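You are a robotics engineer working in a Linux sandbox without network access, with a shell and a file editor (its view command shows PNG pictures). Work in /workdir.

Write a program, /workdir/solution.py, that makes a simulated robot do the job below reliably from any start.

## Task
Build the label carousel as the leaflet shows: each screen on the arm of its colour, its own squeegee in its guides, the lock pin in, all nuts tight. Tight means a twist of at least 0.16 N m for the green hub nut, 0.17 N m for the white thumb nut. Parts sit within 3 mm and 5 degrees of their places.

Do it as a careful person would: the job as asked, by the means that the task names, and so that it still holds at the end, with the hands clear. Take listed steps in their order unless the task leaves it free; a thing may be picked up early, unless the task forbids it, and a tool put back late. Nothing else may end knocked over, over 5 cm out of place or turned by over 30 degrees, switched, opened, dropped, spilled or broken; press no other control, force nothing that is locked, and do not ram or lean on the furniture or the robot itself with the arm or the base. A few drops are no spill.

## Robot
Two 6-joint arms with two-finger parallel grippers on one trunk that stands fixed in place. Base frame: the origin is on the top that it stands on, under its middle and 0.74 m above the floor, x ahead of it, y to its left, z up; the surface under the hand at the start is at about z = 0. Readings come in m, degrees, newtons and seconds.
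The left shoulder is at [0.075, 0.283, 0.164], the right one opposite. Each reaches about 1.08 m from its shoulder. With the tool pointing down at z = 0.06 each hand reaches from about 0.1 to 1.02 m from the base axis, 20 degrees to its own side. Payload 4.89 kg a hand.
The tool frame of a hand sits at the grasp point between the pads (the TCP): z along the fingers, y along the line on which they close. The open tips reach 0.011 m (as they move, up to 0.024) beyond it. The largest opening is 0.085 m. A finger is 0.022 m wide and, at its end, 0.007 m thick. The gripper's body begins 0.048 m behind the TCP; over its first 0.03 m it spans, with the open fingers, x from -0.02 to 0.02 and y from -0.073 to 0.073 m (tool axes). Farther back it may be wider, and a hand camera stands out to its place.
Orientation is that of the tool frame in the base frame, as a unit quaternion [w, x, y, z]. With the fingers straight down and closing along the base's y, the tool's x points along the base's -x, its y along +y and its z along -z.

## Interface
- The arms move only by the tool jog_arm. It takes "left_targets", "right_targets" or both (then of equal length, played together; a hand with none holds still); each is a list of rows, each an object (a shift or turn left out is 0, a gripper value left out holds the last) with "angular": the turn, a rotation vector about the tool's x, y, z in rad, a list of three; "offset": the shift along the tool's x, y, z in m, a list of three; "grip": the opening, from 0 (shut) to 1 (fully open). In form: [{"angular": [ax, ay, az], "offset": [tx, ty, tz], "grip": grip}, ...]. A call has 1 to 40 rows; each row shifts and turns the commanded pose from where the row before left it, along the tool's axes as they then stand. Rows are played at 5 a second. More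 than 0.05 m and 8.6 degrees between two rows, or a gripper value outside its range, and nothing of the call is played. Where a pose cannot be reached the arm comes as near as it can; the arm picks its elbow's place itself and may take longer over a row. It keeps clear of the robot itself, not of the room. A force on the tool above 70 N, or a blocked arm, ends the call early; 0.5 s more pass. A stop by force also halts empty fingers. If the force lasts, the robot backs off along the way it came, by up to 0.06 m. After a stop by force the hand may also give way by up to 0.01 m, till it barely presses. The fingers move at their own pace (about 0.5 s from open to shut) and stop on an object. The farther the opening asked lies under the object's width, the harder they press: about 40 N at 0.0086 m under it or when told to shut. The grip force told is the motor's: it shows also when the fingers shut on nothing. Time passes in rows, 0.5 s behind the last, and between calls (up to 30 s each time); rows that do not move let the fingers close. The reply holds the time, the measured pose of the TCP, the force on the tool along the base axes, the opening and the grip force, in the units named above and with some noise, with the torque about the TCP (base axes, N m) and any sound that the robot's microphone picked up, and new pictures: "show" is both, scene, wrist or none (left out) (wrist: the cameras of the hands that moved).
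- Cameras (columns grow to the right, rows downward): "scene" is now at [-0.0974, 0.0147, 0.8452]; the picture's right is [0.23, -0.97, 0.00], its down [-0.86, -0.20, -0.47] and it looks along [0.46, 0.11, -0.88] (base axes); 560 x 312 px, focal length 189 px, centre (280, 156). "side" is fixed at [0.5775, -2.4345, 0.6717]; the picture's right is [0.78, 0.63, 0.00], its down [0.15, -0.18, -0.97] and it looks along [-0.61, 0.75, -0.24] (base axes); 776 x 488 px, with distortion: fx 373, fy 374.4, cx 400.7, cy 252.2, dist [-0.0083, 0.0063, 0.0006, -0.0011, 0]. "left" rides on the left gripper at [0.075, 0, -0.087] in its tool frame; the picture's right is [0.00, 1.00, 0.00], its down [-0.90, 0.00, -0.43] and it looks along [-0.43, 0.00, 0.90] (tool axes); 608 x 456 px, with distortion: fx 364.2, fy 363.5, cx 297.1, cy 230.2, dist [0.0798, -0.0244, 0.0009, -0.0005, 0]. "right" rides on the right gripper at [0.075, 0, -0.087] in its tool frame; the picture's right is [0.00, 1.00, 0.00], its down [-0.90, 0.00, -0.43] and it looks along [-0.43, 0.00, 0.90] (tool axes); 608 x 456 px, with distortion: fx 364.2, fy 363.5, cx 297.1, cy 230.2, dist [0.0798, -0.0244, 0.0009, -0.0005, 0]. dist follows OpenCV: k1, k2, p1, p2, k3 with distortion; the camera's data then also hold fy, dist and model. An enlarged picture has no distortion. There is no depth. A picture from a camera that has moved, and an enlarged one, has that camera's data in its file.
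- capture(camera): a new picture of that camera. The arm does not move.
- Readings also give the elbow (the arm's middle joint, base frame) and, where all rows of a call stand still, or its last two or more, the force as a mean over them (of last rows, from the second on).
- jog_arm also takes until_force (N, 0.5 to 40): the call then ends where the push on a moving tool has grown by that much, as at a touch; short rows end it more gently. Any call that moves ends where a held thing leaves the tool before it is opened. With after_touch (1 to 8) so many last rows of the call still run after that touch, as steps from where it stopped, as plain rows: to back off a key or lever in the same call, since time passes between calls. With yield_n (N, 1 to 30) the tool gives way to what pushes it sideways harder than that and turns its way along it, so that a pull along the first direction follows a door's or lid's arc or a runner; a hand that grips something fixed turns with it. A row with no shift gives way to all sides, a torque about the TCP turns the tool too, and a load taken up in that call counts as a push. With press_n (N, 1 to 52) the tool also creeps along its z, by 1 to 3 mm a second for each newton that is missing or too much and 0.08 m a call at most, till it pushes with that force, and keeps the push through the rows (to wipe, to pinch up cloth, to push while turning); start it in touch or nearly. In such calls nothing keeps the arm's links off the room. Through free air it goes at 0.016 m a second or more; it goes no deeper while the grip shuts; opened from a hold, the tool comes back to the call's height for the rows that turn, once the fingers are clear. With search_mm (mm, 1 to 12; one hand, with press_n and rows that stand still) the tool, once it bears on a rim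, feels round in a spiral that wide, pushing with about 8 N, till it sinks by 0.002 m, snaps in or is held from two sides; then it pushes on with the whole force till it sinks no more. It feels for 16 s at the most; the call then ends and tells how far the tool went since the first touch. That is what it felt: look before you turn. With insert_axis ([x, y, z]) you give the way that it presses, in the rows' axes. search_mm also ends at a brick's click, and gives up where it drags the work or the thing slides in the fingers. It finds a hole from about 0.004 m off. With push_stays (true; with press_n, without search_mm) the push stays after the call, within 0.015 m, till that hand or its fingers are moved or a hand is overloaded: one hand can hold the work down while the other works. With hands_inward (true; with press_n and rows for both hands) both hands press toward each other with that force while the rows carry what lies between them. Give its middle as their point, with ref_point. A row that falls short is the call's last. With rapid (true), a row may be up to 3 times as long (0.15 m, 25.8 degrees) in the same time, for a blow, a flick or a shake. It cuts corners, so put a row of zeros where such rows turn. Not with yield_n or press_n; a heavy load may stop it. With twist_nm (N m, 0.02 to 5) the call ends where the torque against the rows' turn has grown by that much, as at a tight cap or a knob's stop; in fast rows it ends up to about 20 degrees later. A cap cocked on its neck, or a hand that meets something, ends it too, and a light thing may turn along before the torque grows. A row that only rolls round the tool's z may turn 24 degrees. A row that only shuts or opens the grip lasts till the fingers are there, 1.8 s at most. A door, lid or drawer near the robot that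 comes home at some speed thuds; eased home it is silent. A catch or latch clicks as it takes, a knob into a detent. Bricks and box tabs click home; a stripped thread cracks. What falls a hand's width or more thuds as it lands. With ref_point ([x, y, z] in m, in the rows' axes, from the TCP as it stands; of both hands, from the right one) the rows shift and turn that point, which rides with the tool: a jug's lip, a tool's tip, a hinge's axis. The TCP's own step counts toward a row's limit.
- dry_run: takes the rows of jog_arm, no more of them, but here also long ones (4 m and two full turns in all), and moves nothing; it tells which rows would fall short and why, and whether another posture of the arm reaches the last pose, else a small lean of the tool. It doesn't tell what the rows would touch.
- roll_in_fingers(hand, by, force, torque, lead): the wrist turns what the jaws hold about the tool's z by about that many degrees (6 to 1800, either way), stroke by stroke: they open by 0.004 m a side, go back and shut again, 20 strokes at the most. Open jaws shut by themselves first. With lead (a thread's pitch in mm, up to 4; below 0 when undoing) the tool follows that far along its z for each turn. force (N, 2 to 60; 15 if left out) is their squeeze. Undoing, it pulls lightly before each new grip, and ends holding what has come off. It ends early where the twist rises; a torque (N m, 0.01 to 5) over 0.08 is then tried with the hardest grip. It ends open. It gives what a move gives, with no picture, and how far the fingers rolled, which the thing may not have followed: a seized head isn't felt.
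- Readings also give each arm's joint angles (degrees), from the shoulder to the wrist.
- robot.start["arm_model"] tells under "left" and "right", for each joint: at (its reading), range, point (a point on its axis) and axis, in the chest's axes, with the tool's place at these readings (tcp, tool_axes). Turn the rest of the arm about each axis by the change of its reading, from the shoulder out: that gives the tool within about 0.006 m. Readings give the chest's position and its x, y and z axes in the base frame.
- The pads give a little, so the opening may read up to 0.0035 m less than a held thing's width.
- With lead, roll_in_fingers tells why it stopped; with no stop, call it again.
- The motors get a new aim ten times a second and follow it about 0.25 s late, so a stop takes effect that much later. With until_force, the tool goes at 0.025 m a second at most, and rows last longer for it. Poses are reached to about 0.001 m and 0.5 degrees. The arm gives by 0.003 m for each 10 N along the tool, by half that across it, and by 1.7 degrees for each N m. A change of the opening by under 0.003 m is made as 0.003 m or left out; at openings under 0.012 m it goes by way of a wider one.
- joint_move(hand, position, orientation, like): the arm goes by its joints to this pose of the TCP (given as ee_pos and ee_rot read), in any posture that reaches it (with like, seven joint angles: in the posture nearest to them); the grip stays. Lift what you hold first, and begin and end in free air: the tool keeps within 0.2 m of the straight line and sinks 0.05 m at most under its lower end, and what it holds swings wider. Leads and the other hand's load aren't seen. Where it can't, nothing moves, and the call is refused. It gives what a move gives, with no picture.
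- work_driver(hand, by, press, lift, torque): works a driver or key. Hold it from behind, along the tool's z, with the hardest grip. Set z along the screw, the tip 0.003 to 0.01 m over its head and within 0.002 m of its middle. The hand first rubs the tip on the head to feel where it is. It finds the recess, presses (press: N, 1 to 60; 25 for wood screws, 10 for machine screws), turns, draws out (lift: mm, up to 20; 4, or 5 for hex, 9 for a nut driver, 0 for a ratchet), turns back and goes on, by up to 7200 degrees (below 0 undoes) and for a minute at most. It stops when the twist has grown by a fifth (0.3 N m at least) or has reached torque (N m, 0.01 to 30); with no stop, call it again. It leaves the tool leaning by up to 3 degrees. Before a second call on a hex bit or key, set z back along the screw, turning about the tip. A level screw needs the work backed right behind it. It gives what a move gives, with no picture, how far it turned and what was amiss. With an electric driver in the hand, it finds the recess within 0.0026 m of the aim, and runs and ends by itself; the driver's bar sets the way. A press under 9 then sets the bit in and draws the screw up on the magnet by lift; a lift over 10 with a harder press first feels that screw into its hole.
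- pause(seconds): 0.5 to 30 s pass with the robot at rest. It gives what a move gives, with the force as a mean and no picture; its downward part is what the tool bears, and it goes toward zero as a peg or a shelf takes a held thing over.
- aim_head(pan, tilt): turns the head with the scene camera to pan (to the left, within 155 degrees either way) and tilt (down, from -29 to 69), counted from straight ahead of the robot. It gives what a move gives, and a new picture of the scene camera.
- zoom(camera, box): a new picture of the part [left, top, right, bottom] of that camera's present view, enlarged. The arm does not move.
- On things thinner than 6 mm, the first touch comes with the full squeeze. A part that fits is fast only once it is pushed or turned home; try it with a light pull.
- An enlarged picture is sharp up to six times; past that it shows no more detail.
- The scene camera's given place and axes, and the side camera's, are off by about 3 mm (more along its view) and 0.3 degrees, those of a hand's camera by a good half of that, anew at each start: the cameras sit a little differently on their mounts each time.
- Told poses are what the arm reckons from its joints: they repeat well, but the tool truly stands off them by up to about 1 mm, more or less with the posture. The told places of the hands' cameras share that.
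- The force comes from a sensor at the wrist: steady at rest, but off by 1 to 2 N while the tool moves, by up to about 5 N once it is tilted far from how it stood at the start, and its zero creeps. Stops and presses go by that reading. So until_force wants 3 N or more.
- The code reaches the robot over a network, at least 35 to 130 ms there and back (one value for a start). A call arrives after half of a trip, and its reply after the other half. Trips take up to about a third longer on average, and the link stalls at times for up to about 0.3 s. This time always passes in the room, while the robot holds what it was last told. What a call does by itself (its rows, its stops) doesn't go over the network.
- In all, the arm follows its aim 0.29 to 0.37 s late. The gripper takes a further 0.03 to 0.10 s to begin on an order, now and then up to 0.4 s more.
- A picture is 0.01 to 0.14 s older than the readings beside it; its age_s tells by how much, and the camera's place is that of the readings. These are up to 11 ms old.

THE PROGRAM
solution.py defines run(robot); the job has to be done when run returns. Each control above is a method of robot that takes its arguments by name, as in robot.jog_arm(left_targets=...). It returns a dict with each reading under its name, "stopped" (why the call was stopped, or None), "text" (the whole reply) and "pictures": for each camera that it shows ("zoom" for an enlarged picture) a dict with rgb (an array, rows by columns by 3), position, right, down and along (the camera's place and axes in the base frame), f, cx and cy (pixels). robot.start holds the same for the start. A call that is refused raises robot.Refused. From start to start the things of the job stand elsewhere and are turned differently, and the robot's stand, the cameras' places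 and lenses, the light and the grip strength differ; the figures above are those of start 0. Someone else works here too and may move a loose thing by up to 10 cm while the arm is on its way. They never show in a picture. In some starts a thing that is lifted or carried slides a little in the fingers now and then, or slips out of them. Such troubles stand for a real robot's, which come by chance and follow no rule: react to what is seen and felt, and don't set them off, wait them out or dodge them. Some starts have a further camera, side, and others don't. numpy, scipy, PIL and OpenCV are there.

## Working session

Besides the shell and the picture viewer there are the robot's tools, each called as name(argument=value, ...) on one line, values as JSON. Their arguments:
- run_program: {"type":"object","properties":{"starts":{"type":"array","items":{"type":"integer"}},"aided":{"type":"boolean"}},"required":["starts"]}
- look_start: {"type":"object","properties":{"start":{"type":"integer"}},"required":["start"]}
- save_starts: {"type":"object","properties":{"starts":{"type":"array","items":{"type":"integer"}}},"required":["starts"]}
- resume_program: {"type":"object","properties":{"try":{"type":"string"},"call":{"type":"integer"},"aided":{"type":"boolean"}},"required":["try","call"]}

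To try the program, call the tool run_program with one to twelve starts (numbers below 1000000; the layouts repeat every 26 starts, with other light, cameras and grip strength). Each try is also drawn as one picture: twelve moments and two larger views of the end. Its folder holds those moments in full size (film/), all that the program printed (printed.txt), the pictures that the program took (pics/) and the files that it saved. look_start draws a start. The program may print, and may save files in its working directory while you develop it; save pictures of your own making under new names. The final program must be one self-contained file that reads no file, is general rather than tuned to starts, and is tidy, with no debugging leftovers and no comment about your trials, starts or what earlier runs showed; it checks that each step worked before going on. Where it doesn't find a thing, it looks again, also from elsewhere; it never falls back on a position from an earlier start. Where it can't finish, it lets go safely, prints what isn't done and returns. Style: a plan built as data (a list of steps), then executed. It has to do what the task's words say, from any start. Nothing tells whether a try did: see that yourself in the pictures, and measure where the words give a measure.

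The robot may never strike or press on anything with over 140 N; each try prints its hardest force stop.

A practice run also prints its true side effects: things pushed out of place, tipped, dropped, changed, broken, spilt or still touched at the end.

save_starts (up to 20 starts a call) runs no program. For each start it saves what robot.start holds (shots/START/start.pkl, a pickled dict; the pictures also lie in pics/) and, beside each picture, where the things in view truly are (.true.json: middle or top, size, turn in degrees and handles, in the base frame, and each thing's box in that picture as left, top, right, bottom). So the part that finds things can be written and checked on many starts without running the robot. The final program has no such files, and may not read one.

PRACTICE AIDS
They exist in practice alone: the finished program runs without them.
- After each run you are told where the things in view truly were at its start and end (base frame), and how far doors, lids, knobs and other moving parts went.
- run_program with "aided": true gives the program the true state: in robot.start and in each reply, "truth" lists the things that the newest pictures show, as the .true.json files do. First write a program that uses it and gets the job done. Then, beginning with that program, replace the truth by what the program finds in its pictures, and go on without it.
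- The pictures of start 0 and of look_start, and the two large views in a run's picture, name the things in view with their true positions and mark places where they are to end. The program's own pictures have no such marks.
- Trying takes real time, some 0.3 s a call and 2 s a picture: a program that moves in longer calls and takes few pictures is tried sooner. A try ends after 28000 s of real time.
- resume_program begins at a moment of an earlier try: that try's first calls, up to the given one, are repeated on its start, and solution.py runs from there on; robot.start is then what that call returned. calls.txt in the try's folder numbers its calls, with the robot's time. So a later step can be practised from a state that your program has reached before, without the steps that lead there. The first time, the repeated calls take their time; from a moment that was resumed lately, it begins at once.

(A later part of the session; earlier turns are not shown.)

View /tmp/m.png

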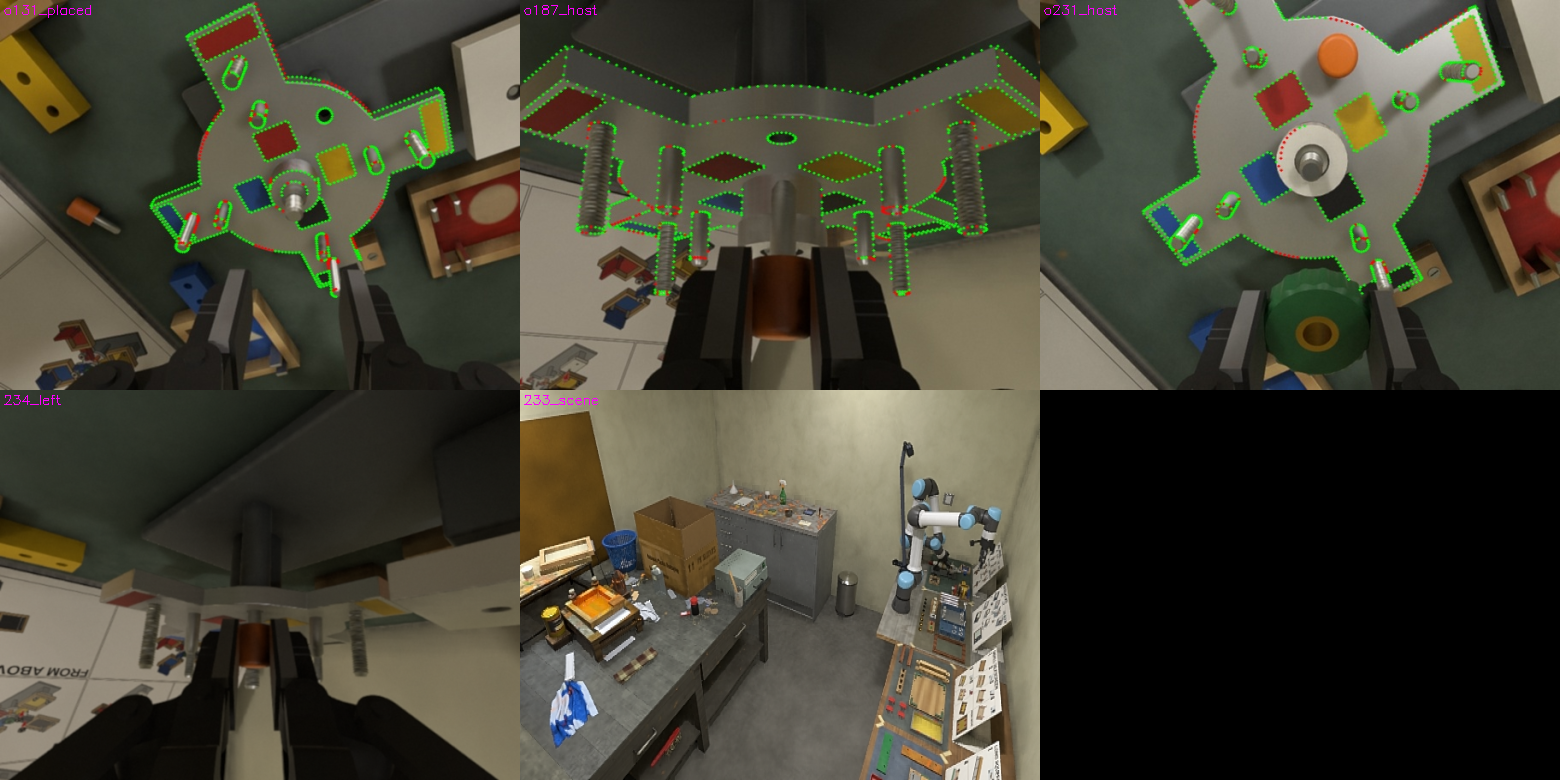

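resume_program(try="043_start156", call=187, aided=true)

```text
start 156: the program ran to its end; ended at 300 s after 3 calls; force stops 0; side effects: ca lock is still touched; picture: runs/046_start156/film.png
truly, at the start (base frame, m): carousel base middle [0.339, 0.26, 0.047], turned -90.0 degrees; white platen middle [0.379, 0.152, 0.006], turned -81.0 degrees; four-armed rotor middle [0.4, 0.498, 0.017], turned -90.0 degrees; white collar middle [0.621, -0.036, 0.004], turned 137.0 degrees; yellow screen middle [0.523, 0.124, 0.014], turned 3.0 degrees; small yellow squeegee middle [0.517, -0.019, 0.033], turned -90.0 degrees; red screen middle [0.27, 0.367, 0.014], turned 90.0 degrees; small red squeegee middle [0.449, -0.019, 0.033], turned -90.0 degrees; blue screen middle [0.528, 0.404, 0.014], turned 179.0 degrees; small blue squeegee middle [0.551, -0.019, 0.033], turned -90.0 degrees; black screen middle [0.275, 0.117, 0.014], turned 0.0 degrees; small black squeegee middle [0.483, -0.019, 0.033], turned -90.0 degrees; orange lock pin middle [0.556, 0.262, 0.007], turned 24.0 degrees; white thumb nut middle [0.54, -0.114, 0.008], turned 53.0 degrees; white thumb nut middle [0.438, 0.06, 0.008], turned -123.0 degrees; carousel leaflet middle [0.692, 0.26, 0.133], turned -90.0 degrees
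truly, at the end (base frame, m): carousel base middle [0.339, 0.26, 0.047], turned -90.0 degrees; white platen middle [0.272, 0.26, 0.052], turned -90.0 degrees; four-armed rotor middle [0.4, 0.26, 0.071], turned -90.0 degrees; white collar middle [0.4, 0.26, 0.078], turned -158.0 degrees; yellow screen middle [0.523, 0.124, 0.014], turned 3.0 degrees; small yellow squeegee middle [0.517, -0.019, 0.033], turned -90.0 degrees; red screen middle [0.27, 0.367, 0.014], turned 90.0 degrees; blue screen middle [0.528, 0.404, 0.014], turned 179.0 degrees; small blue squeegee middle [0.551, -0.019, 0.033], turned -90.0 degrees; black screen middle [0.275, 0.117, 0.014], turned 0.0 degrees; small black squeegee middle [0.483, -0.019, 0.033], turned -90.0 degrees; orange lock pin middle [0.374, 0.235, 0.092], turned -146.0 degrees; white thumb nut middle [0.54, -0.114, 0.008], turned 53.0 degrees; carousel leaflet middle [0.692, 0.26, 0.133], turned -90.0 degrees; exposure tube middle [0.415, -0.09, 0.02], turned -90.0 degrees; exposure tube middle [0.415, -0.128, 0.02], turned -90.0 degrees
truly, parts that move: light switch rocker turns from -7 (shut) to 7 (open) degrees: 7 at the start, 7 to 7 on the way, 7 at the end
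    {'name': 'carousel base', 'centre': [0.339, 0.26, 0.047], 'yaw': -90.0, 'tilt': 0}
    {'name': 'white platen', 'centre': [0.272, 0.26, 0.052], 'yaw': -90.0, 'tilt': 0}
    {'name': 'four-armed rotor', 'centre': [0.4, 0.26, 0.071], 'yaw': -90.0, 'tilt': 0}
    {'name': 'orange lock pin', 'centre': [0.374, 0.235, 0.092], 'yaw': -146.0, 'tilt': 1}
```

resume_program(try="043_start156", call=191, aided=true)

```text
start 156: the program ran to its end; ended at 305 s after 3 calls; force stops 0; side effects: ca lock is still touched; picture: runs/047_start156/film.png
truly, at the start (base frame, m): carousel base middle [0.339, 0.26, 0.047], turned -90.0 degrees; white platen middle [0.379, 0.152, 0.006], turned -81.0 degrees; four-armed rotor middle [0.4, 0.498, 0.017], turned -90.0 degrees; white collar middle [0.621, -0.036, 0.004], turned 137.0 degrees; yellow screen middle [0.523, 0.124, 0.014], turned 3.0 degrees; small yellow squeegee middle [0.517, -0.019, 0.033], turned -90.0 degrees; red screen middle [0.27, 0.367, 0.014], turned 90.0 degrees; small red squeegee middle [0.449, -0.019, 0.033], turned -90.0 degrees; blue screen middle [0.528, 0.404, 0.014], turned 179.0 degrees; small blue squeegee middle [0.551, -0.019, 0.033], turned -90.0 degrees; black screen middle [0.275, 0.117, 0.014], turned 0.0 degrees; small black squeegee middle [0.483, -0.019, 0.033], turned -90.0 degrees; orange lock pin middle [0.556, 0.262, 0.007], turned 24.0 degrees; white thumb nut middle [0.54, -0.114, 0.008], turned 53.0 degrees; white thumb nut middle [0.438, 0.06, 0.008], turned -123.0 degrees; carousel leaflet middle [0.692, 0.26, 0.133], turned -90.0 degrees
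truly, at the end (base frame, m): carousel base middle [0.339, 0.26, 0.047], turned -90.0 degrees; white platen middle [0.272, 0.26, 0.052], turned -90.0 degrees; four-armed rotor middle [0.4, 0.26, 0.071], turned -90.0 degrees; yellow screen middle [0.523, 0.124, 0.014], turned 3.0 degrees; small yellow squeegee middle [0.517, -0.019, 0.033], turned -90.0 degrees; red screen middle [0.27, 0.367, 0.014], turned 90.0 degrees; blue screen middle [0.528, 0.404, 0.014], turned 179.0 degrees; small blue squeegee middle [0.551, -0.019, 0.033], turned -90.0 degrees; black screen middle [0.275, 0.117, 0.014], turned 0.0 degrees; small black squeegee middle [0.483, -0.019, 0.033], turned -90.0 degrees; orange lock pin middle [0.374, 0.235, 0.078], turned -145.0 degrees; white thumb nut middle [0.54, -0.114, 0.008], turned 53.0 degrees; carousel leaflet middle [0.692, 0.26, 0.133], turned -90.0 degrees; exposure tube middle [0.415, -0.09, 0.02], turned -90.0 degrees; exposure tube middle [0.415, -0.128, 0.02], turned -90.0 degrees; exposure tube middle [0.415, -0.166, 0.02], turned -90.0 degrees
    {'name': 'carousel base', 'centre': [0.339, 0.26, 0.047], 'yaw': -90.0, 'tilt': 0}
    {'name': 'white platen', 'centre': [0.272, 0.26, 0.052], 'yaw': -90.0, 'tilt': 0}
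    {'name': 'four-armed rotor', 'centre': [0.4, 0.26, 0.071], 'yaw': -90.0, 'tilt': 0}
    {'name': 'orange lock pin', 'centre': [0.374, 0.235, 0.078], 'yaw': -145.0, 'tilt': 2}
```

resume_program(try="043_start156", call=195, aided=true)

```text
start 156: the program ran to its end; ended at 309 s after 3 calls; force stops 0; side effects: ca lock is still touched; ca platen does not stay where it was left; picture: runs/048_start156/film.png
truly, at the start (base frame, m): carousel base middle [0.339, 0.26, 0.047], turned -90.0 degrees; white platen middle [0.379, 0.152, 0.006], turned -81.0 degrees; four-armed rotor middle [0.4, 0.498, 0.017], turned -90.0 degrees; white collar middle [0.621, -0.036, 0.004], turned 137.0 degrees; yellow screen middle [0.523, 0.124, 0.014], turned 3.0 degrees; small yellow squeegee middle [0.517, -0.019, 0.033], turned -90.0 degrees; red screen middle [0.27, 0.367, 0.014], turned 90.0 degrees; small red squeegee middle [0.449, -0.019, 0.033], turned -90.0 degrees; blue screen middle [0.528, 0.404, 0.014], turned 179.0 degrees; small blue squeegee middle [0.551, -0.019, 0.033], turned -90.0 degrees; black screen middle [0.275, 0.117, 0.014], turned 0.0 degrees; small black squeegee middle [0.483, -0.019, 0.033], turned -90.0 degrees; orange lock pin middle [0.556, 0.262, 0.007], turned 24.0 degrees; white thumb nut middle [0.54, -0.114, 0.008], turned 53.0 degrees; white thumb nut middle [0.438, 0.06, 0.008], turned -123.0 degrees; carousel leaflet middle [0.692, 0.26, 0.133], turned -90.0 degrees
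truly, at the end (base frame, m): carousel base middle [0.341, 0.26, 0.047], turned -90.0 degrees; white platen middle [0.278, 0.26, 0.062], turned -90.0 degrees; four-armed rotor middle [0.402, 0.26, 0.071], turned -90.0 degrees; yellow screen middle [0.523, 0.124, 0.014], turned 3.0 degrees; small yellow squeegee middle [0.517, -0.019, 0.033], turned -90.0 degrees; red screen middle [0.27, 0.367, 0.014], turned 90.0 degrees; blue screen middle [0.528, 0.404, 0.014], turned 179.0 degrees; small blue squeegee middle [0.551, -0.019, 0.033], turned -90.0 degrees; black screen middle [0.275, 0.117, 0.014], turned 0.0 degrees; small black squeegee middle [0.483, -0.019, 0.033], turned -90.0 degrees; orange lock pin middle [0.376, 0.234, 0.073], turned -145.0 degrees; white thumb nut middle [0.54, -0.114, 0.008], turned 53.0 degrees; carousel leaflet middle [0.692, 0.26, 0.133], turned -90.0 degrees; exposure tube middle [0.415, -0.09, 0.02], turned -90.0 degrees; exposure tube middle [0.415, -0.128, 0.02], turned -90.0 degrees; exposure tube middle [0.415, -0.166, 0.02], turned -90.0 degrees
    {'name': 'carousel base', 'centre': [0.341, 0.26, 0.047], 'yaw': -90.0, 'tilt': 0}
    {'name': 'white platen', 'centre': [0.278, 0.26, 0.061], 'yaw': -90.0, 'tilt': 18}
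    {'name': 'four-armed rotor', 'centre': [0.401, 0.26, 0.071], 'yaw': -90.0, 'tilt': 0}
    {'name': 'orange lock pin', 'centre': [0.376, 0.234, 0.073], 'yaw': -145.0, 'tilt': 1}
```

```bash
cd /workdir; for d in runs/043_* runs/033_*; do echo $d; awk '/STATE 6/,/STATE 7/' $d/log.txt | grep "lower off\|placed\|held\|PRINT" | tail -n +1 | grep -v "open 0.0" | cut -c1-150; done | grep -v held | head -120
```

```text
runs/043_start156
[191 t305 c53]   lower off [ 0.72 -0.37 16.81] F [0.3 0.6 0.9] M [-0.12  0.09 -0.08] open 13.7
[194 t308 c53]   lower off [ 0.72 -0.57 12.61] F [-1.5  2.9  8.7] M [ 0.01  0.02 -0.06] open 13.7
[197 t310 c53]   lower off [ 1.62 -0.97 12.21] F [1.7 1.  0.3] M [-0.19  0.01 -0.15] open 13.7
[200 t313 c53]   lower off [ 2.02 -0.77  7.11] F [ 0.5 -0.3  8.6] M [-0.11 -0.03 -0.15] open 13.7
[214 t333 c54]   placed lock pin score 0.85 n 78 (376.7 234.1 62.5 yaw -135.5 lean 1.3) target (374.5 235.0 62.0 yaw 179.8 lean 0.0)
runs/043_start157
[197 t334 c61]   lower off [-0.13  0.01 12.73] F [-0.4  2.2  3.7] M [-0.22 -0.04 -0.12] open 13.7
[200 t337 c61]   lower off [-0.13  0.11  6.53] F [-0.2  2.7  4.2] M [-0.24 -0.04 -0.14] open 13.7
[213 t355 c61]   placed lock pin score 0.81 n 76 (299.3 182.8 61.8 yaw -121.3 lean 0.4) target (299.9 183.2 62.0 yaw 179.0 lean 0.0)
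runs/043_start160
[182 t318 c57]   lower off [-0.3   0.52 18.99] F [1.5 0.8 1.6] M [-0.07  0.03  0.05] open 13.6
[185 t321 c57]   lower off [-0.2   0.42 18.59] F [2.6 0.4 1.2] M [0.   0.04 0.18] open 13.6
[188 t339 c57]   lower off [-3.    1.22 16.99] F [1.6 0.  1.3] M [-0.01 -0.02  0.09] open 13.6
[191 t342 c57]   lower off [-3.4   0.92 16.49] F [1.9 0.6 1.2] M [-0.02 -0.02  0.07] open 13.6
[192 t344 c57] PRINT lock lock pin (rotor): the lock pin does not go down
[199 t355 c61]   lower off [ 0.48 -0.22 18.73] F [1.2 0.5 1. ] M [-0.01 -0.02  0.07] open 13.6
[202 t358 c61]   lower off [ 0.28 -0.02 18.33] F [1.3 0.8 1.1] M [0.   0.   0.09] open 13.9
[203 t364 c61]      > jog_arm {'press_n': 8, 'search_mm': 3} the right tool went since the first touch: [0.0017, 0.0021, -0.0116] | stopped in row 3 (
[205 t365 c61]   lower off [1.88 1.38 8.33] F [ 0.  -0.7  2.3] M [-0.06  0.01  0.04] open 13.6
[208 t367 c61]   lower off [1.68 1.78 7.43] F [ 0.4 -0.2  5.3] M [-0.02 -0.02  0.06] open 13.6
[222 t387 c62]   placed lock pin score 0.84 n 76 (383.8 236.8 62.8 yaw -135.1 lean 0.7) target (384.6 237.5 62.0 yaw -179.8 lean 0.0)
runs/043_start164
[219 t393 c87] PRINT lock lock pin (rotor): the lock pin is not where it was
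[242 t433 c92]   lower off [-0.34  0.24 13.94] F [2.5 0.5 3.5] M [-0.04  0.31  0.23] open 13.5
[245 t436 c92]   lower off [-0.54 -0.06 11.74] F [2.3 1.5 0.7] M [-0.13  0.33  0.21] open 13.5
[248 t439 c92]   lower off [-0.74 -0.36  5.44] F [ 1.3 -0.1  7.2] M [-0.14  0.32  0.19] open 13.5
[264 t470 c92]   placed lock pin score 0.84 n 76 (381.0 455.7 62.3 yaw -106.0 lean 0.1) target (382.9 455.3 62.0 yaw 179.2 lean 0.0)
runs/043_start165
[210 t336 c59]   lower off [-0.16 -0.36 13.54] F [2.3 0.9 2.6] M [0.15 0.27 0.27] open 13.7
[213 t339 c59]   lower off [-0.16 -0.36 11.94] F [ 1.8  0.2 -1.1] M [0.13 0.23 0.24] open 13.7
[216 t342 c59]   lower off [ 0.14 -0.06  6.74] F [1.8 2.7 5.1] M [0.29 0.23 0.31] open 13.7
[230 t361 c59]   placed lock pin score 0.84 n 76 (380.1 185.2 62.7 yaw -136.2 lean 0.2) target (380.4 184.8 62.0 yaw 179.3 lean 0.0)
runs/043_start168
[216 t380 c63]   lower off [ 0.01 -0.17 12.95] F [ 1.4 -1.9  3.5] M [ 0.16  0.33 -0.25] open 13.7
[219 t383 c63]   lower off [ 0.11 -0.17  6.95] F [ 0.3 -2.2  6.3] M [ 0.12  0.37 -0.26] open 13.7
[232 t404 c64]   placed lock pin score 0.86 n 79 (374.2 234.1 62.1 yaw 45.0 lean 0.8) target (374.7 234.3 62.0 yaw 180.0 lean 0.0)
runs/043_start170
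[199 t322 c51]   lower off [ 0.24 -0.1  13.23] F [-0.1  0.5  3.7] M [-0.08  0.06 -0.07] open 13.7
[202 t324 c51]   lower off [-0.06 -0.2  10.03] F [-0.6  0.3 -4.7] M [-0.1   0.04 -0.1 ] open 13.7
[205 t327 c51]   lower off [ 0.04 -0.1   6.13] F [-0.6 -0.5  5.1] M [-0.02  0.02 -0.07] open 13.7
[219 t346 c51]   placed lock pin score 0.85 n 78 (293.4 204.9 62.1 yaw -123.2 lean 0.8) target (293.3 205.3 62.0 yaw 176.7 lean 0.0)
runs/043_start171
[231 t392 c72]   lower off [-0.02 -0.16 13.37] F [ 0.3 -1.5  5.2] M [-0.14  0.06  0.  ] open 13.6
[234 t394 c72]   lower off [ 0.28 -0.16 10.27] F [-0.3 -0.3 -1.5] M [-0.24  0.14  0.01] open 13.6
[237 t397 c72]   lower off [ 0.18 -0.36  6.67] F [-1.8 -1.6  8.2] M [-0.31  0.09 -0.05] open 13.6
[251 t415 c72]   placed lock pin score 0.84 n 77 (373.8 334.7 62.4 yaw -120.2 lean 0.9) target (374.1 334.9 62.0 yaw 180.0 lean 0.0)
runs/043_start172
[179 t291 c58]   lower off [-0.03 -0.88 11.46] F [ 0.8 -0.8 -0.6] M [0.15 0.08 0.13] open 13.5
[182 t294 c58]   lower off [-0.63 -0.28  7.16] F [ 0.2 -0.5  2.4] M [0.23 0.   0.1 ] open 13.5
[195 t313 c58]   placed lock pin score 0.87 n 79 (379.5 290.9 62.2 yaw -121.2 lean 0.2) target (380.1 290.4 62.0 yaw 178.1 lean 0.0)
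runs/043_start177
[209 t357 c66]   lower off [ 0.21  0.61 14.25] F [ 2.  -0.6  2.1] M [-0.01  0.21  0.21] open 13.6
[212 t360 c66]   lower off [ 0.11  0.11 13.05] F [ 1.5 -2.   9.3] M [-0.01  0.24  0.24] open 13.6
[215 t363 c66]   lower off [0.21 0.21 6.75] F [ 1.9 -2.4 10.5] M [0.1  0.25 0.3 ] open 13.6
[232 t395 c66]   placed lock pin score 0.85 n 79 (351.7 437.9 62.6 yaw -106.6 lean 0.3) target (352.1 438.4 62.0 yaw 178.7 lean 0.0)
runs/043_start179
[182 t317 c69]   lower off [ 0.39  0.1  17.47] F [0.  1.9 0.8] M [-0.14  0.11 -0.21] open 13.6
[185 t320 c69]   lower off [ 0.19 -0.1  13.47] F [-0.1  1.2  8.4] M [-0.1   0.06 -0.19] open 13.6
[188 t323 c69]   lower off [-0.11 -0.2   6.87] F [-0.3  0.9  1.6] M [-0.09  0.05 -0.18] open 13.6
[201 t341 c69]   placed lock pin score 0.84 n 77 (374.9 234.9 62.8 yaw -135.9 lean 0.5) target (374.7 235.4 62.0 yaw 179.3 lean 0.0)
runs/043_start180
[213 t353 c61]   lower off [-0.45 -0.03 13.35] F [0.3 0.3 3.2] M [0.   0.07 0.14] open 13.5
[216 t355 c61]   lower off [-0.35 -0.03 10.45] F [ 0.6  1.  -3. ] M [-0.18  0.1   0.09] open 13.5
[219 t358 c61]   lower off [-0.45  0.17  6.55] F [ 0.6 -0.5  5.6] M [-0.02  0.09  0.15] open 13.5
[233 t376 c62]   placed lock pin score 0.84 n 77 (374.8 284.1 62.6 yaw -119.6 lean 0.2) target (375.4 283.6 62.0 yaw -179.9 lean 0.0)
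runs/033_start132
[226 t374 c71]   lower off [ 0.16 -0.14 12.87] F [-1.7  0.3  4.2] M [-0.12 -0.05  0.02] open 13.7
[229 t377 c71]   lower off [-0.04 -0.04  6.57] F [-1.4  0.3  5.2] M [-0.05 -0.09  0.01] open 13.7
[245 t406 c72]   placed lock pin score 0.88 n 82 (349.4 434.5 61.6 yaw -102.9 lean 1.0) target (349.0 433.9 62.0 yaw -177.8 lean 0.0)
runs/033_start135
[227 t372 c49] PRINT lock lock pin (rotor): the lock pin is not in the fingers
[265 t473 c117]   lower off [-0.05  0.31 13.71] F [-2.8  0.4  2.7] M [ 0.02 -0.34 -0.22] open 13.6
[268 t476 c117]   lower off [-0.05  0.21  7.01] F [-3.1  0.6  4. ] M [ 0.05 -0.38 -0.26] open 13.6
[281 t494 c117]   placed lock pin score 0.81 n 74 (375.1 234.9 61.7 yaw -120.2 lean 0.2) target (375.5 236.1 62.0 yaw -179.9 lean 0.0)
runs/033_start137
[193 t298 c43]   lower off [ 0.24 -0.17 13.09] F [-1.9  1.7  4.8] M [-0.25 -0.13 -0.08] open 13.6
[196 t301 c43]   lower off [0.24 0.23 6.59] F [-0.9  0.   6. ] M [-0.32 -0.13 -0.07] open 13.6
[209 t320 c44]   placed lock pin score 0.85 n 79 (382.4 345.9 62.0 yaw -102.4 lean 0.3) target (383.1 346.5 62.0 yaw -177.2 lean 0.0)
runs/033_start147
[246 t377 c50]   lower off [-0.08  0.34 13.36] F [-0.5 -1.1  1.8] M [0.17 0.05 0.11] open 13.7
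[249 t380 c50]   lower off [0.22 0.14 7.06] F [-2.3 -2.4  3.1] M [0.15 0.09 0.09] open 13.7
[262 t397 c51]   placed lock pin score 0.82 n 75 (323.9 384.2 62.3 yaw -105.2 lean 0.6) target (324.3 384.2 62.0 yaw -179.7 lean 0.0)
runs/033_start149
[222 t368 c66]   lower off [-0.39  0.01 13.34] F [-2.  -2.2  1.3] M [ 0.2  -0.17 -0.04] open 13.6
[225 t371 c66]   lower off [-0.59 -0.19 11.24] F [-1.  -1.8 -4.6] M [ 0.31 -0.25 -0.09] open 13.6
[228 t373 c66]   lower off [-0.09  0.11  6.74] F [-2.1 -2.4  6.3] M [ 0.09 -0.05 -0.03] open 13.6
[241 t390 c66]   placed lock pin score 0.76 n 71 (380.9 554.0 64.0 yaw 37.1 lean 0.5) target (381.6 554.4 62.0 yaw 171.8 lean 0.0)
runs/033_start155
[266 t436 c54]   lower off [ 0.68 -0.2  13.14] F [-1.2  0.3  4.4] M [-0.13 -0.03  0.14] open 13.7
[269 t439 c54]   lower off [ 0.48 -0.1   6.54] F [-1.3  0.3  6.6] M [-0.14 -0.05  0.17] open 13.7
[282 t458 c54]   placed lock pin score 0.83 n 76 (374.2 534.3 62.2 yaw 44.6 lean 0.2) target (374.0 534.7 62.0 yaw 179.9 lean 0.0)
```

```bash
cd /workdir; grep -n "STATE 15" runs/043_start179/log.txt; awk '/STATE 15/,0' runs/043_start179/log.txt | grep -v "dry_run" | cut -c1-190 | head -70; awk '/STATE 15/,0' runs/043_start179/log.txt | grep "PRINT"
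```

```text
248:[509 t1012 c86] STATE 15
[509 t1012 c86] STATE 15
[509 t1012 c87] WAY thumb nut right cost 0.91 pick (106.5 -14.5 30.7 yaw -180.0 lean 24.0) place (253.1 66.1 30.7 yaw -120.0 lean 24.0)
[513 t1018 c87]   check thumb nut (100.2 -15.5 -0.0 yaw 0.0 lean 0.0) score 0.93 n 122 col 0.47 OK
[523 t1032 c87]   held score 0.92 n 115 change in tool [-0.13 -0.24 -0.03  0.01  0.13  0.09] opening 23.4
[527 t1038 c87]      > jog_arm {'until_force': 5} touch
[530 t1041 c87]   check thumb nut (251.0 62.1 -0.0 yaw 60.0 lean 0.0) score 0.96 n 126 col 0.69 OK
[530 t1041 c88] WAY thumb nut right cost 0.00 pick (251.0 62.1 28.3 yaw -120.0 lean 0.0) place (400.5 320.2 106.3 yaw -119.9 lean 0.0)
[534 t1045 c88]   check thumb nut (250.7 62.2 -0.0 yaw 60.0 lean 0.0) score 0.96 n 130 col 0.74 OK
[545 t1060 c88]   held score 0.95 n 117 change in tool [-1.82 -0.46 -0.91 -0.02 -0.58  0.01] opening 22.0
[545 t1060 c89]   host black screen score 0.86 n 509 (399.0 259.8 65.3 yaw 87.3 lean 2.9) change [-0.09  1.74  0.46  0.55 -0.06 -2.74] 2 views
[549 t1065 c89]      > jog_arm {'until_force': 5} touch
[549 t1065 c89]   lower off [-0.19  0.12  7.49] F [-0.1  0.   0.3] M [ 0.01 -0.05  0.03] open 22.0
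[550 t1066 c89] spin 0.0 None [ 0.03 -0.03  0.04] [ 0.  -0.2  0.1]
[555 t1076 c89] spin 320.0 None [ 0.1  -0.09  0.02] [-0.5 -0.7 -1.2]
[560 t1086 c89] spin 320.0 None [-0.02 -0.07  0.02] [-0.4  0.2 -0.7]
[565 t1097 c89] spin 320.0 None [-0.03 -0.01  0.01] [ 0.   0.3 -1. ]
[570 t1108 c89] spin 320.0 None [-0.03 -0.02  0.02] [-0.1  0.3 -0.9]
[575 t1119 c89] spin 320.0 None [0.03 0.02 0.02] [ 0.1 -0.2 -0.9]
[580 t1130 c89] spin 320.0 None [-0.05 -0.03  0.01] [-0.2  0.4 -1.2]
[585 t1140 c89] spin 320.0 None [ 0.   -0.11  0.01] [-0.8  0.1 -1. ]
[590 t1150 c89] spin 131.69527950664832 None [-0.12 -0.04  0.01] [-0.2  0.9 -1.1]
[594 t1212 c89]      > roll_in_fingers {'hand': 'right', 'by': 720, 'lead': 1.0, 'torque': 0.25} fingers rolled: 720.0 | strokes: 8
[595 t1279 c89]      > roll_in_fingers {'hand': 'right', 'by': 720, 'lead': 1.0, 'torque': 0.25} fingers rolled: 636.0 | strokes: 10
[596 t1326 c89]      > roll_in_fingers {'hand': 'right', 'by': 720, 'lead': 1.0, 'torque': 0.25} fingers rolled: 720.0 | strokes: 5
[597 t1372 c89]      > roll_in_fingers {'hand': 'right', 'by': 720, 'lead': 1.0, 'torque': 0.25} fingers rolled: 720.0 | strokes: 5
[599 t1374 c90]   placed thumb nut score 0.40 n 47 (401.6 320.4 72.3 yaw 87.3 lean 0.2) target (401.7 320.1 78.0 yaw 87.3 lean 0.0)
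[602 t1382 c91]   placed thumb nut score 0.33 n 43 (405.2 320.3 76.6 yaw 87.4 lean 0.2) target (401.7 320.1 78.0 yaw 87.3 lean 0.0)
[605 t1387 c91]   placed thumb nut score 0.37 n 49 (404.4 320.9 76.7 yaw 87.5 lean 0.2) target (401.7 320.1 78.0 yaw 87.3 lean 0.0)
[605 t1387 c91] PRINT screw on thumb nut (black screen): the thumb nut is not on the carousel
[608 t1395 c92]   check thumb nut (398.4 319.7 81.3 yaw 87.4 lean 0.5) score 0.35 n 46 col 2.08 no
[611 t1402 c93]   check thumb nut (405.7 320.2 81.9 yaw 87.4 lean 0.2) score 0.35 n 46 col 1.70 no
[616 t1413 c96]   check thumb nut (595.2 224.9 0.0 yaw 0.2 lean 0.0) score 0.67 n 4 col inf no
[616 t1413 c96]   check thumb nut (595.2 224.9 0.0 yaw 0.2 lean 0.0) score 0.67 n 4 col inf no
[620 t1418 c98]   check thumb nut (304.4 575.5 -0.0 yaw -0.0 lean 0.0) score 0.49 n 66 col 1.24 no
[620 t1418 c98]   check thumb nut (304.4 575.5 -0.0 yaw -0.0 lean 0.0) score 0.49 n 66 col 1.24 no
[630 t1437 c100]   check thumb nut (313.3 149.2 0.0 yaw -0.0 lean 0.0) score 0.54 n 12 col 1.04 no
[630 t1437 c100]   check thumb nut (313.3 149.2 0.0 yaw -0.0 lean 0.0) score 0.54 n 12 col 1.04 no
[634 t1446 c101]   check thumb nut (469.6 434.9 -0.0 yaw -0.3 lean 0.0) score 0.09 n 0 col inf no
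[634 t1446 c101]   check thumb nut (469.6 434.9 -0.0 yaw -0.3 lean 0.0) score 0.09 n 0 col inf no
[638 t1451 c102]   check thumb nut (474.4 -227.9 0.0 yaw -0.2 lean 0.0) score 0.17 n 10 col 1.43 no
[638 t1451 c102]   check thumb nut (474.4 -227.9 0.0 yaw -0.2 lean 0.0) score 0.17 n 10 col 1.43 no
[642 t1460 c103]   check thumb nut (262.5 -208.3 0.0 yaw -0.1 lean 0.0) score 0.35 n 55 col 1.12 no
[642 t1460 c103]   check thumb nut (262.5 -208.3 0.0 yaw -0.1 lean 0.0) score 0.35 n 55 col 1.12 no
[643 t1460 c105]   check thumb nut (794.0 -189.5 -0.0 yaw 0.0 lean 0.0) score 0.47 n 63 col 1.22 no
[643 t1460 c105]   check thumb nut (794.0 -189.5 -0.0 yaw 0.0 lean 0.0) score 0.47 n 63 col 1.22 no
[648 t1473 c105]   check thumb nut (370.9 430.9 0.0 yaw 0.0 lean 0.0) score 0.85 n 2 col inf no
[648 t1473 c105]   check thumb nut (370.9 430.9 0.0 yaw 0.0 lean 0.0) score 0.85 n 2 col inf no
[649 t1473 c106]   check thumb nut (402.6 189.5 -0.0 yaw 0.0 lean 0.0) score 0.17 n 0 col inf no
[649 t1473 c106]   check thumb nut (402.6 189.5 -0.0 yaw 0.0 lean 0.0) score 0.17 n 0 col inf no
[650 t1473 c107]   check thumb nut (308.1 587.3 -0.0 yaw -0.0 lean 0.0) score 0.48 n 65 col 1.71 no
[650 t1473 c107]   check thumb nut (308.1 587.3 -0.0 yaw -0.0 lean 0.0) score 0.48 n 65 col 1.71 no
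[654 t1481 c109]   check thumb nut (-49.4 -18.1 -0.0 yaw -0.1 lean 0.0) score 0.04 n 0 col inf no
[654 t1481 c109]   check thumb nut (-49.4 -18.1 -0.0 yaw -0.1 lean 0.0) score 0.04 n 0 col inf no
[655 t1481 c110]   check thumb nut (382.5 -59.2 0.0 yaw -0.0 lean 0.0) score 0.27 n 36 col 1.56 no
[655 t1481 c110]   check thumb nut (382.5 -59.2 0.0 yaw -0.0 lean 0.0) score 0.27 n 36 col 1.56 no
[656 t1481 c111]   check thumb nut (-41.7 88.7 -0.0 yaw -0.3 lean 0.0) score 0.08 n 0 col 0.09 no
[656 t1481 c111]   check thumb nut (-41.7 88.7 -0.0 yaw -0.3 lean 0.0) score 0.08 n 0 col 0.09 no
[663 t1496 c113]   check thumb nut (235.3 -211.0 0.0 yaw 0.0 lean 0.0) score 0.80 n 7 col inf no
[663 t1496 c113]   check thumb nut (235.3 -211.0 0.0 yaw 0.0 lean 0.0) score 0.80 n 7 col inf no
[663 t1496 c114]   check thumb nut (224.4 -199.5 -0.0 yaw 0.0 lean 0.0) score 0.29 n 35 col 1.24 no
[663 t1496 c114]   check thumb nut (224.4 -199.5 -0.0 yaw 0.0 lean 0.0) score 0.29 n 35 col 1.24 no
[664 t1496 c115]   check thumb nut (484.5 329.1 0.0 yaw 0.4 lean 0.0) score 0.59 n 4 col inf no
[664 t1496 c115]   check thumb nut (484.5 329.1 0.0 yaw 0.4 lean 0.0) score 0.59 n 4 col inf no
[665 t1496 c116]   check thumb nut (459.6 298.9 0.0 yaw -0.0 lean 0.0) score 0.00 n 0 col inf no
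[665 t1496 c116]   check thumb nut (459.6 298.9 0.0 yaw -0.0 lean 0.0) score 0.00 n 0 col inf no
[669 t1505 c117]   check thumb nut (398.8 433.3 -0.0 yaw 0.1 lean 0.0) score 0.14 n 1 col 0.72 no
[669 t1505 c117]   check thumb nut (398.8 433.3 -0.0 yaw 0.1 lean 0.0) score 0.14 n 1 col 0.72 no
[670 t1505 c117]   check thumb nut (463.0 418.6 0.0 yaw 0.1 lean 0.0) score 0.59 n 3 col inf no
[670 t1505 c117]   check thumb nut (463.0 418.6 0.0 yaw 0.1 lean 0.0) score 0.59 n 3 col inf no
[677 t1521 c119]   check thumb nut (753.7 439.6 -0.0 yaw 0.1 lean 0.0) score 0.45 n 60 col 1.21 no
[605 t1387 c91] PRINT screw on thumb nut (black screen): the thumb nut is not on the carousel
[948 t2012 c213] PRINT screw on thumb nut (black screen): the thumb nut is not to be seen
```

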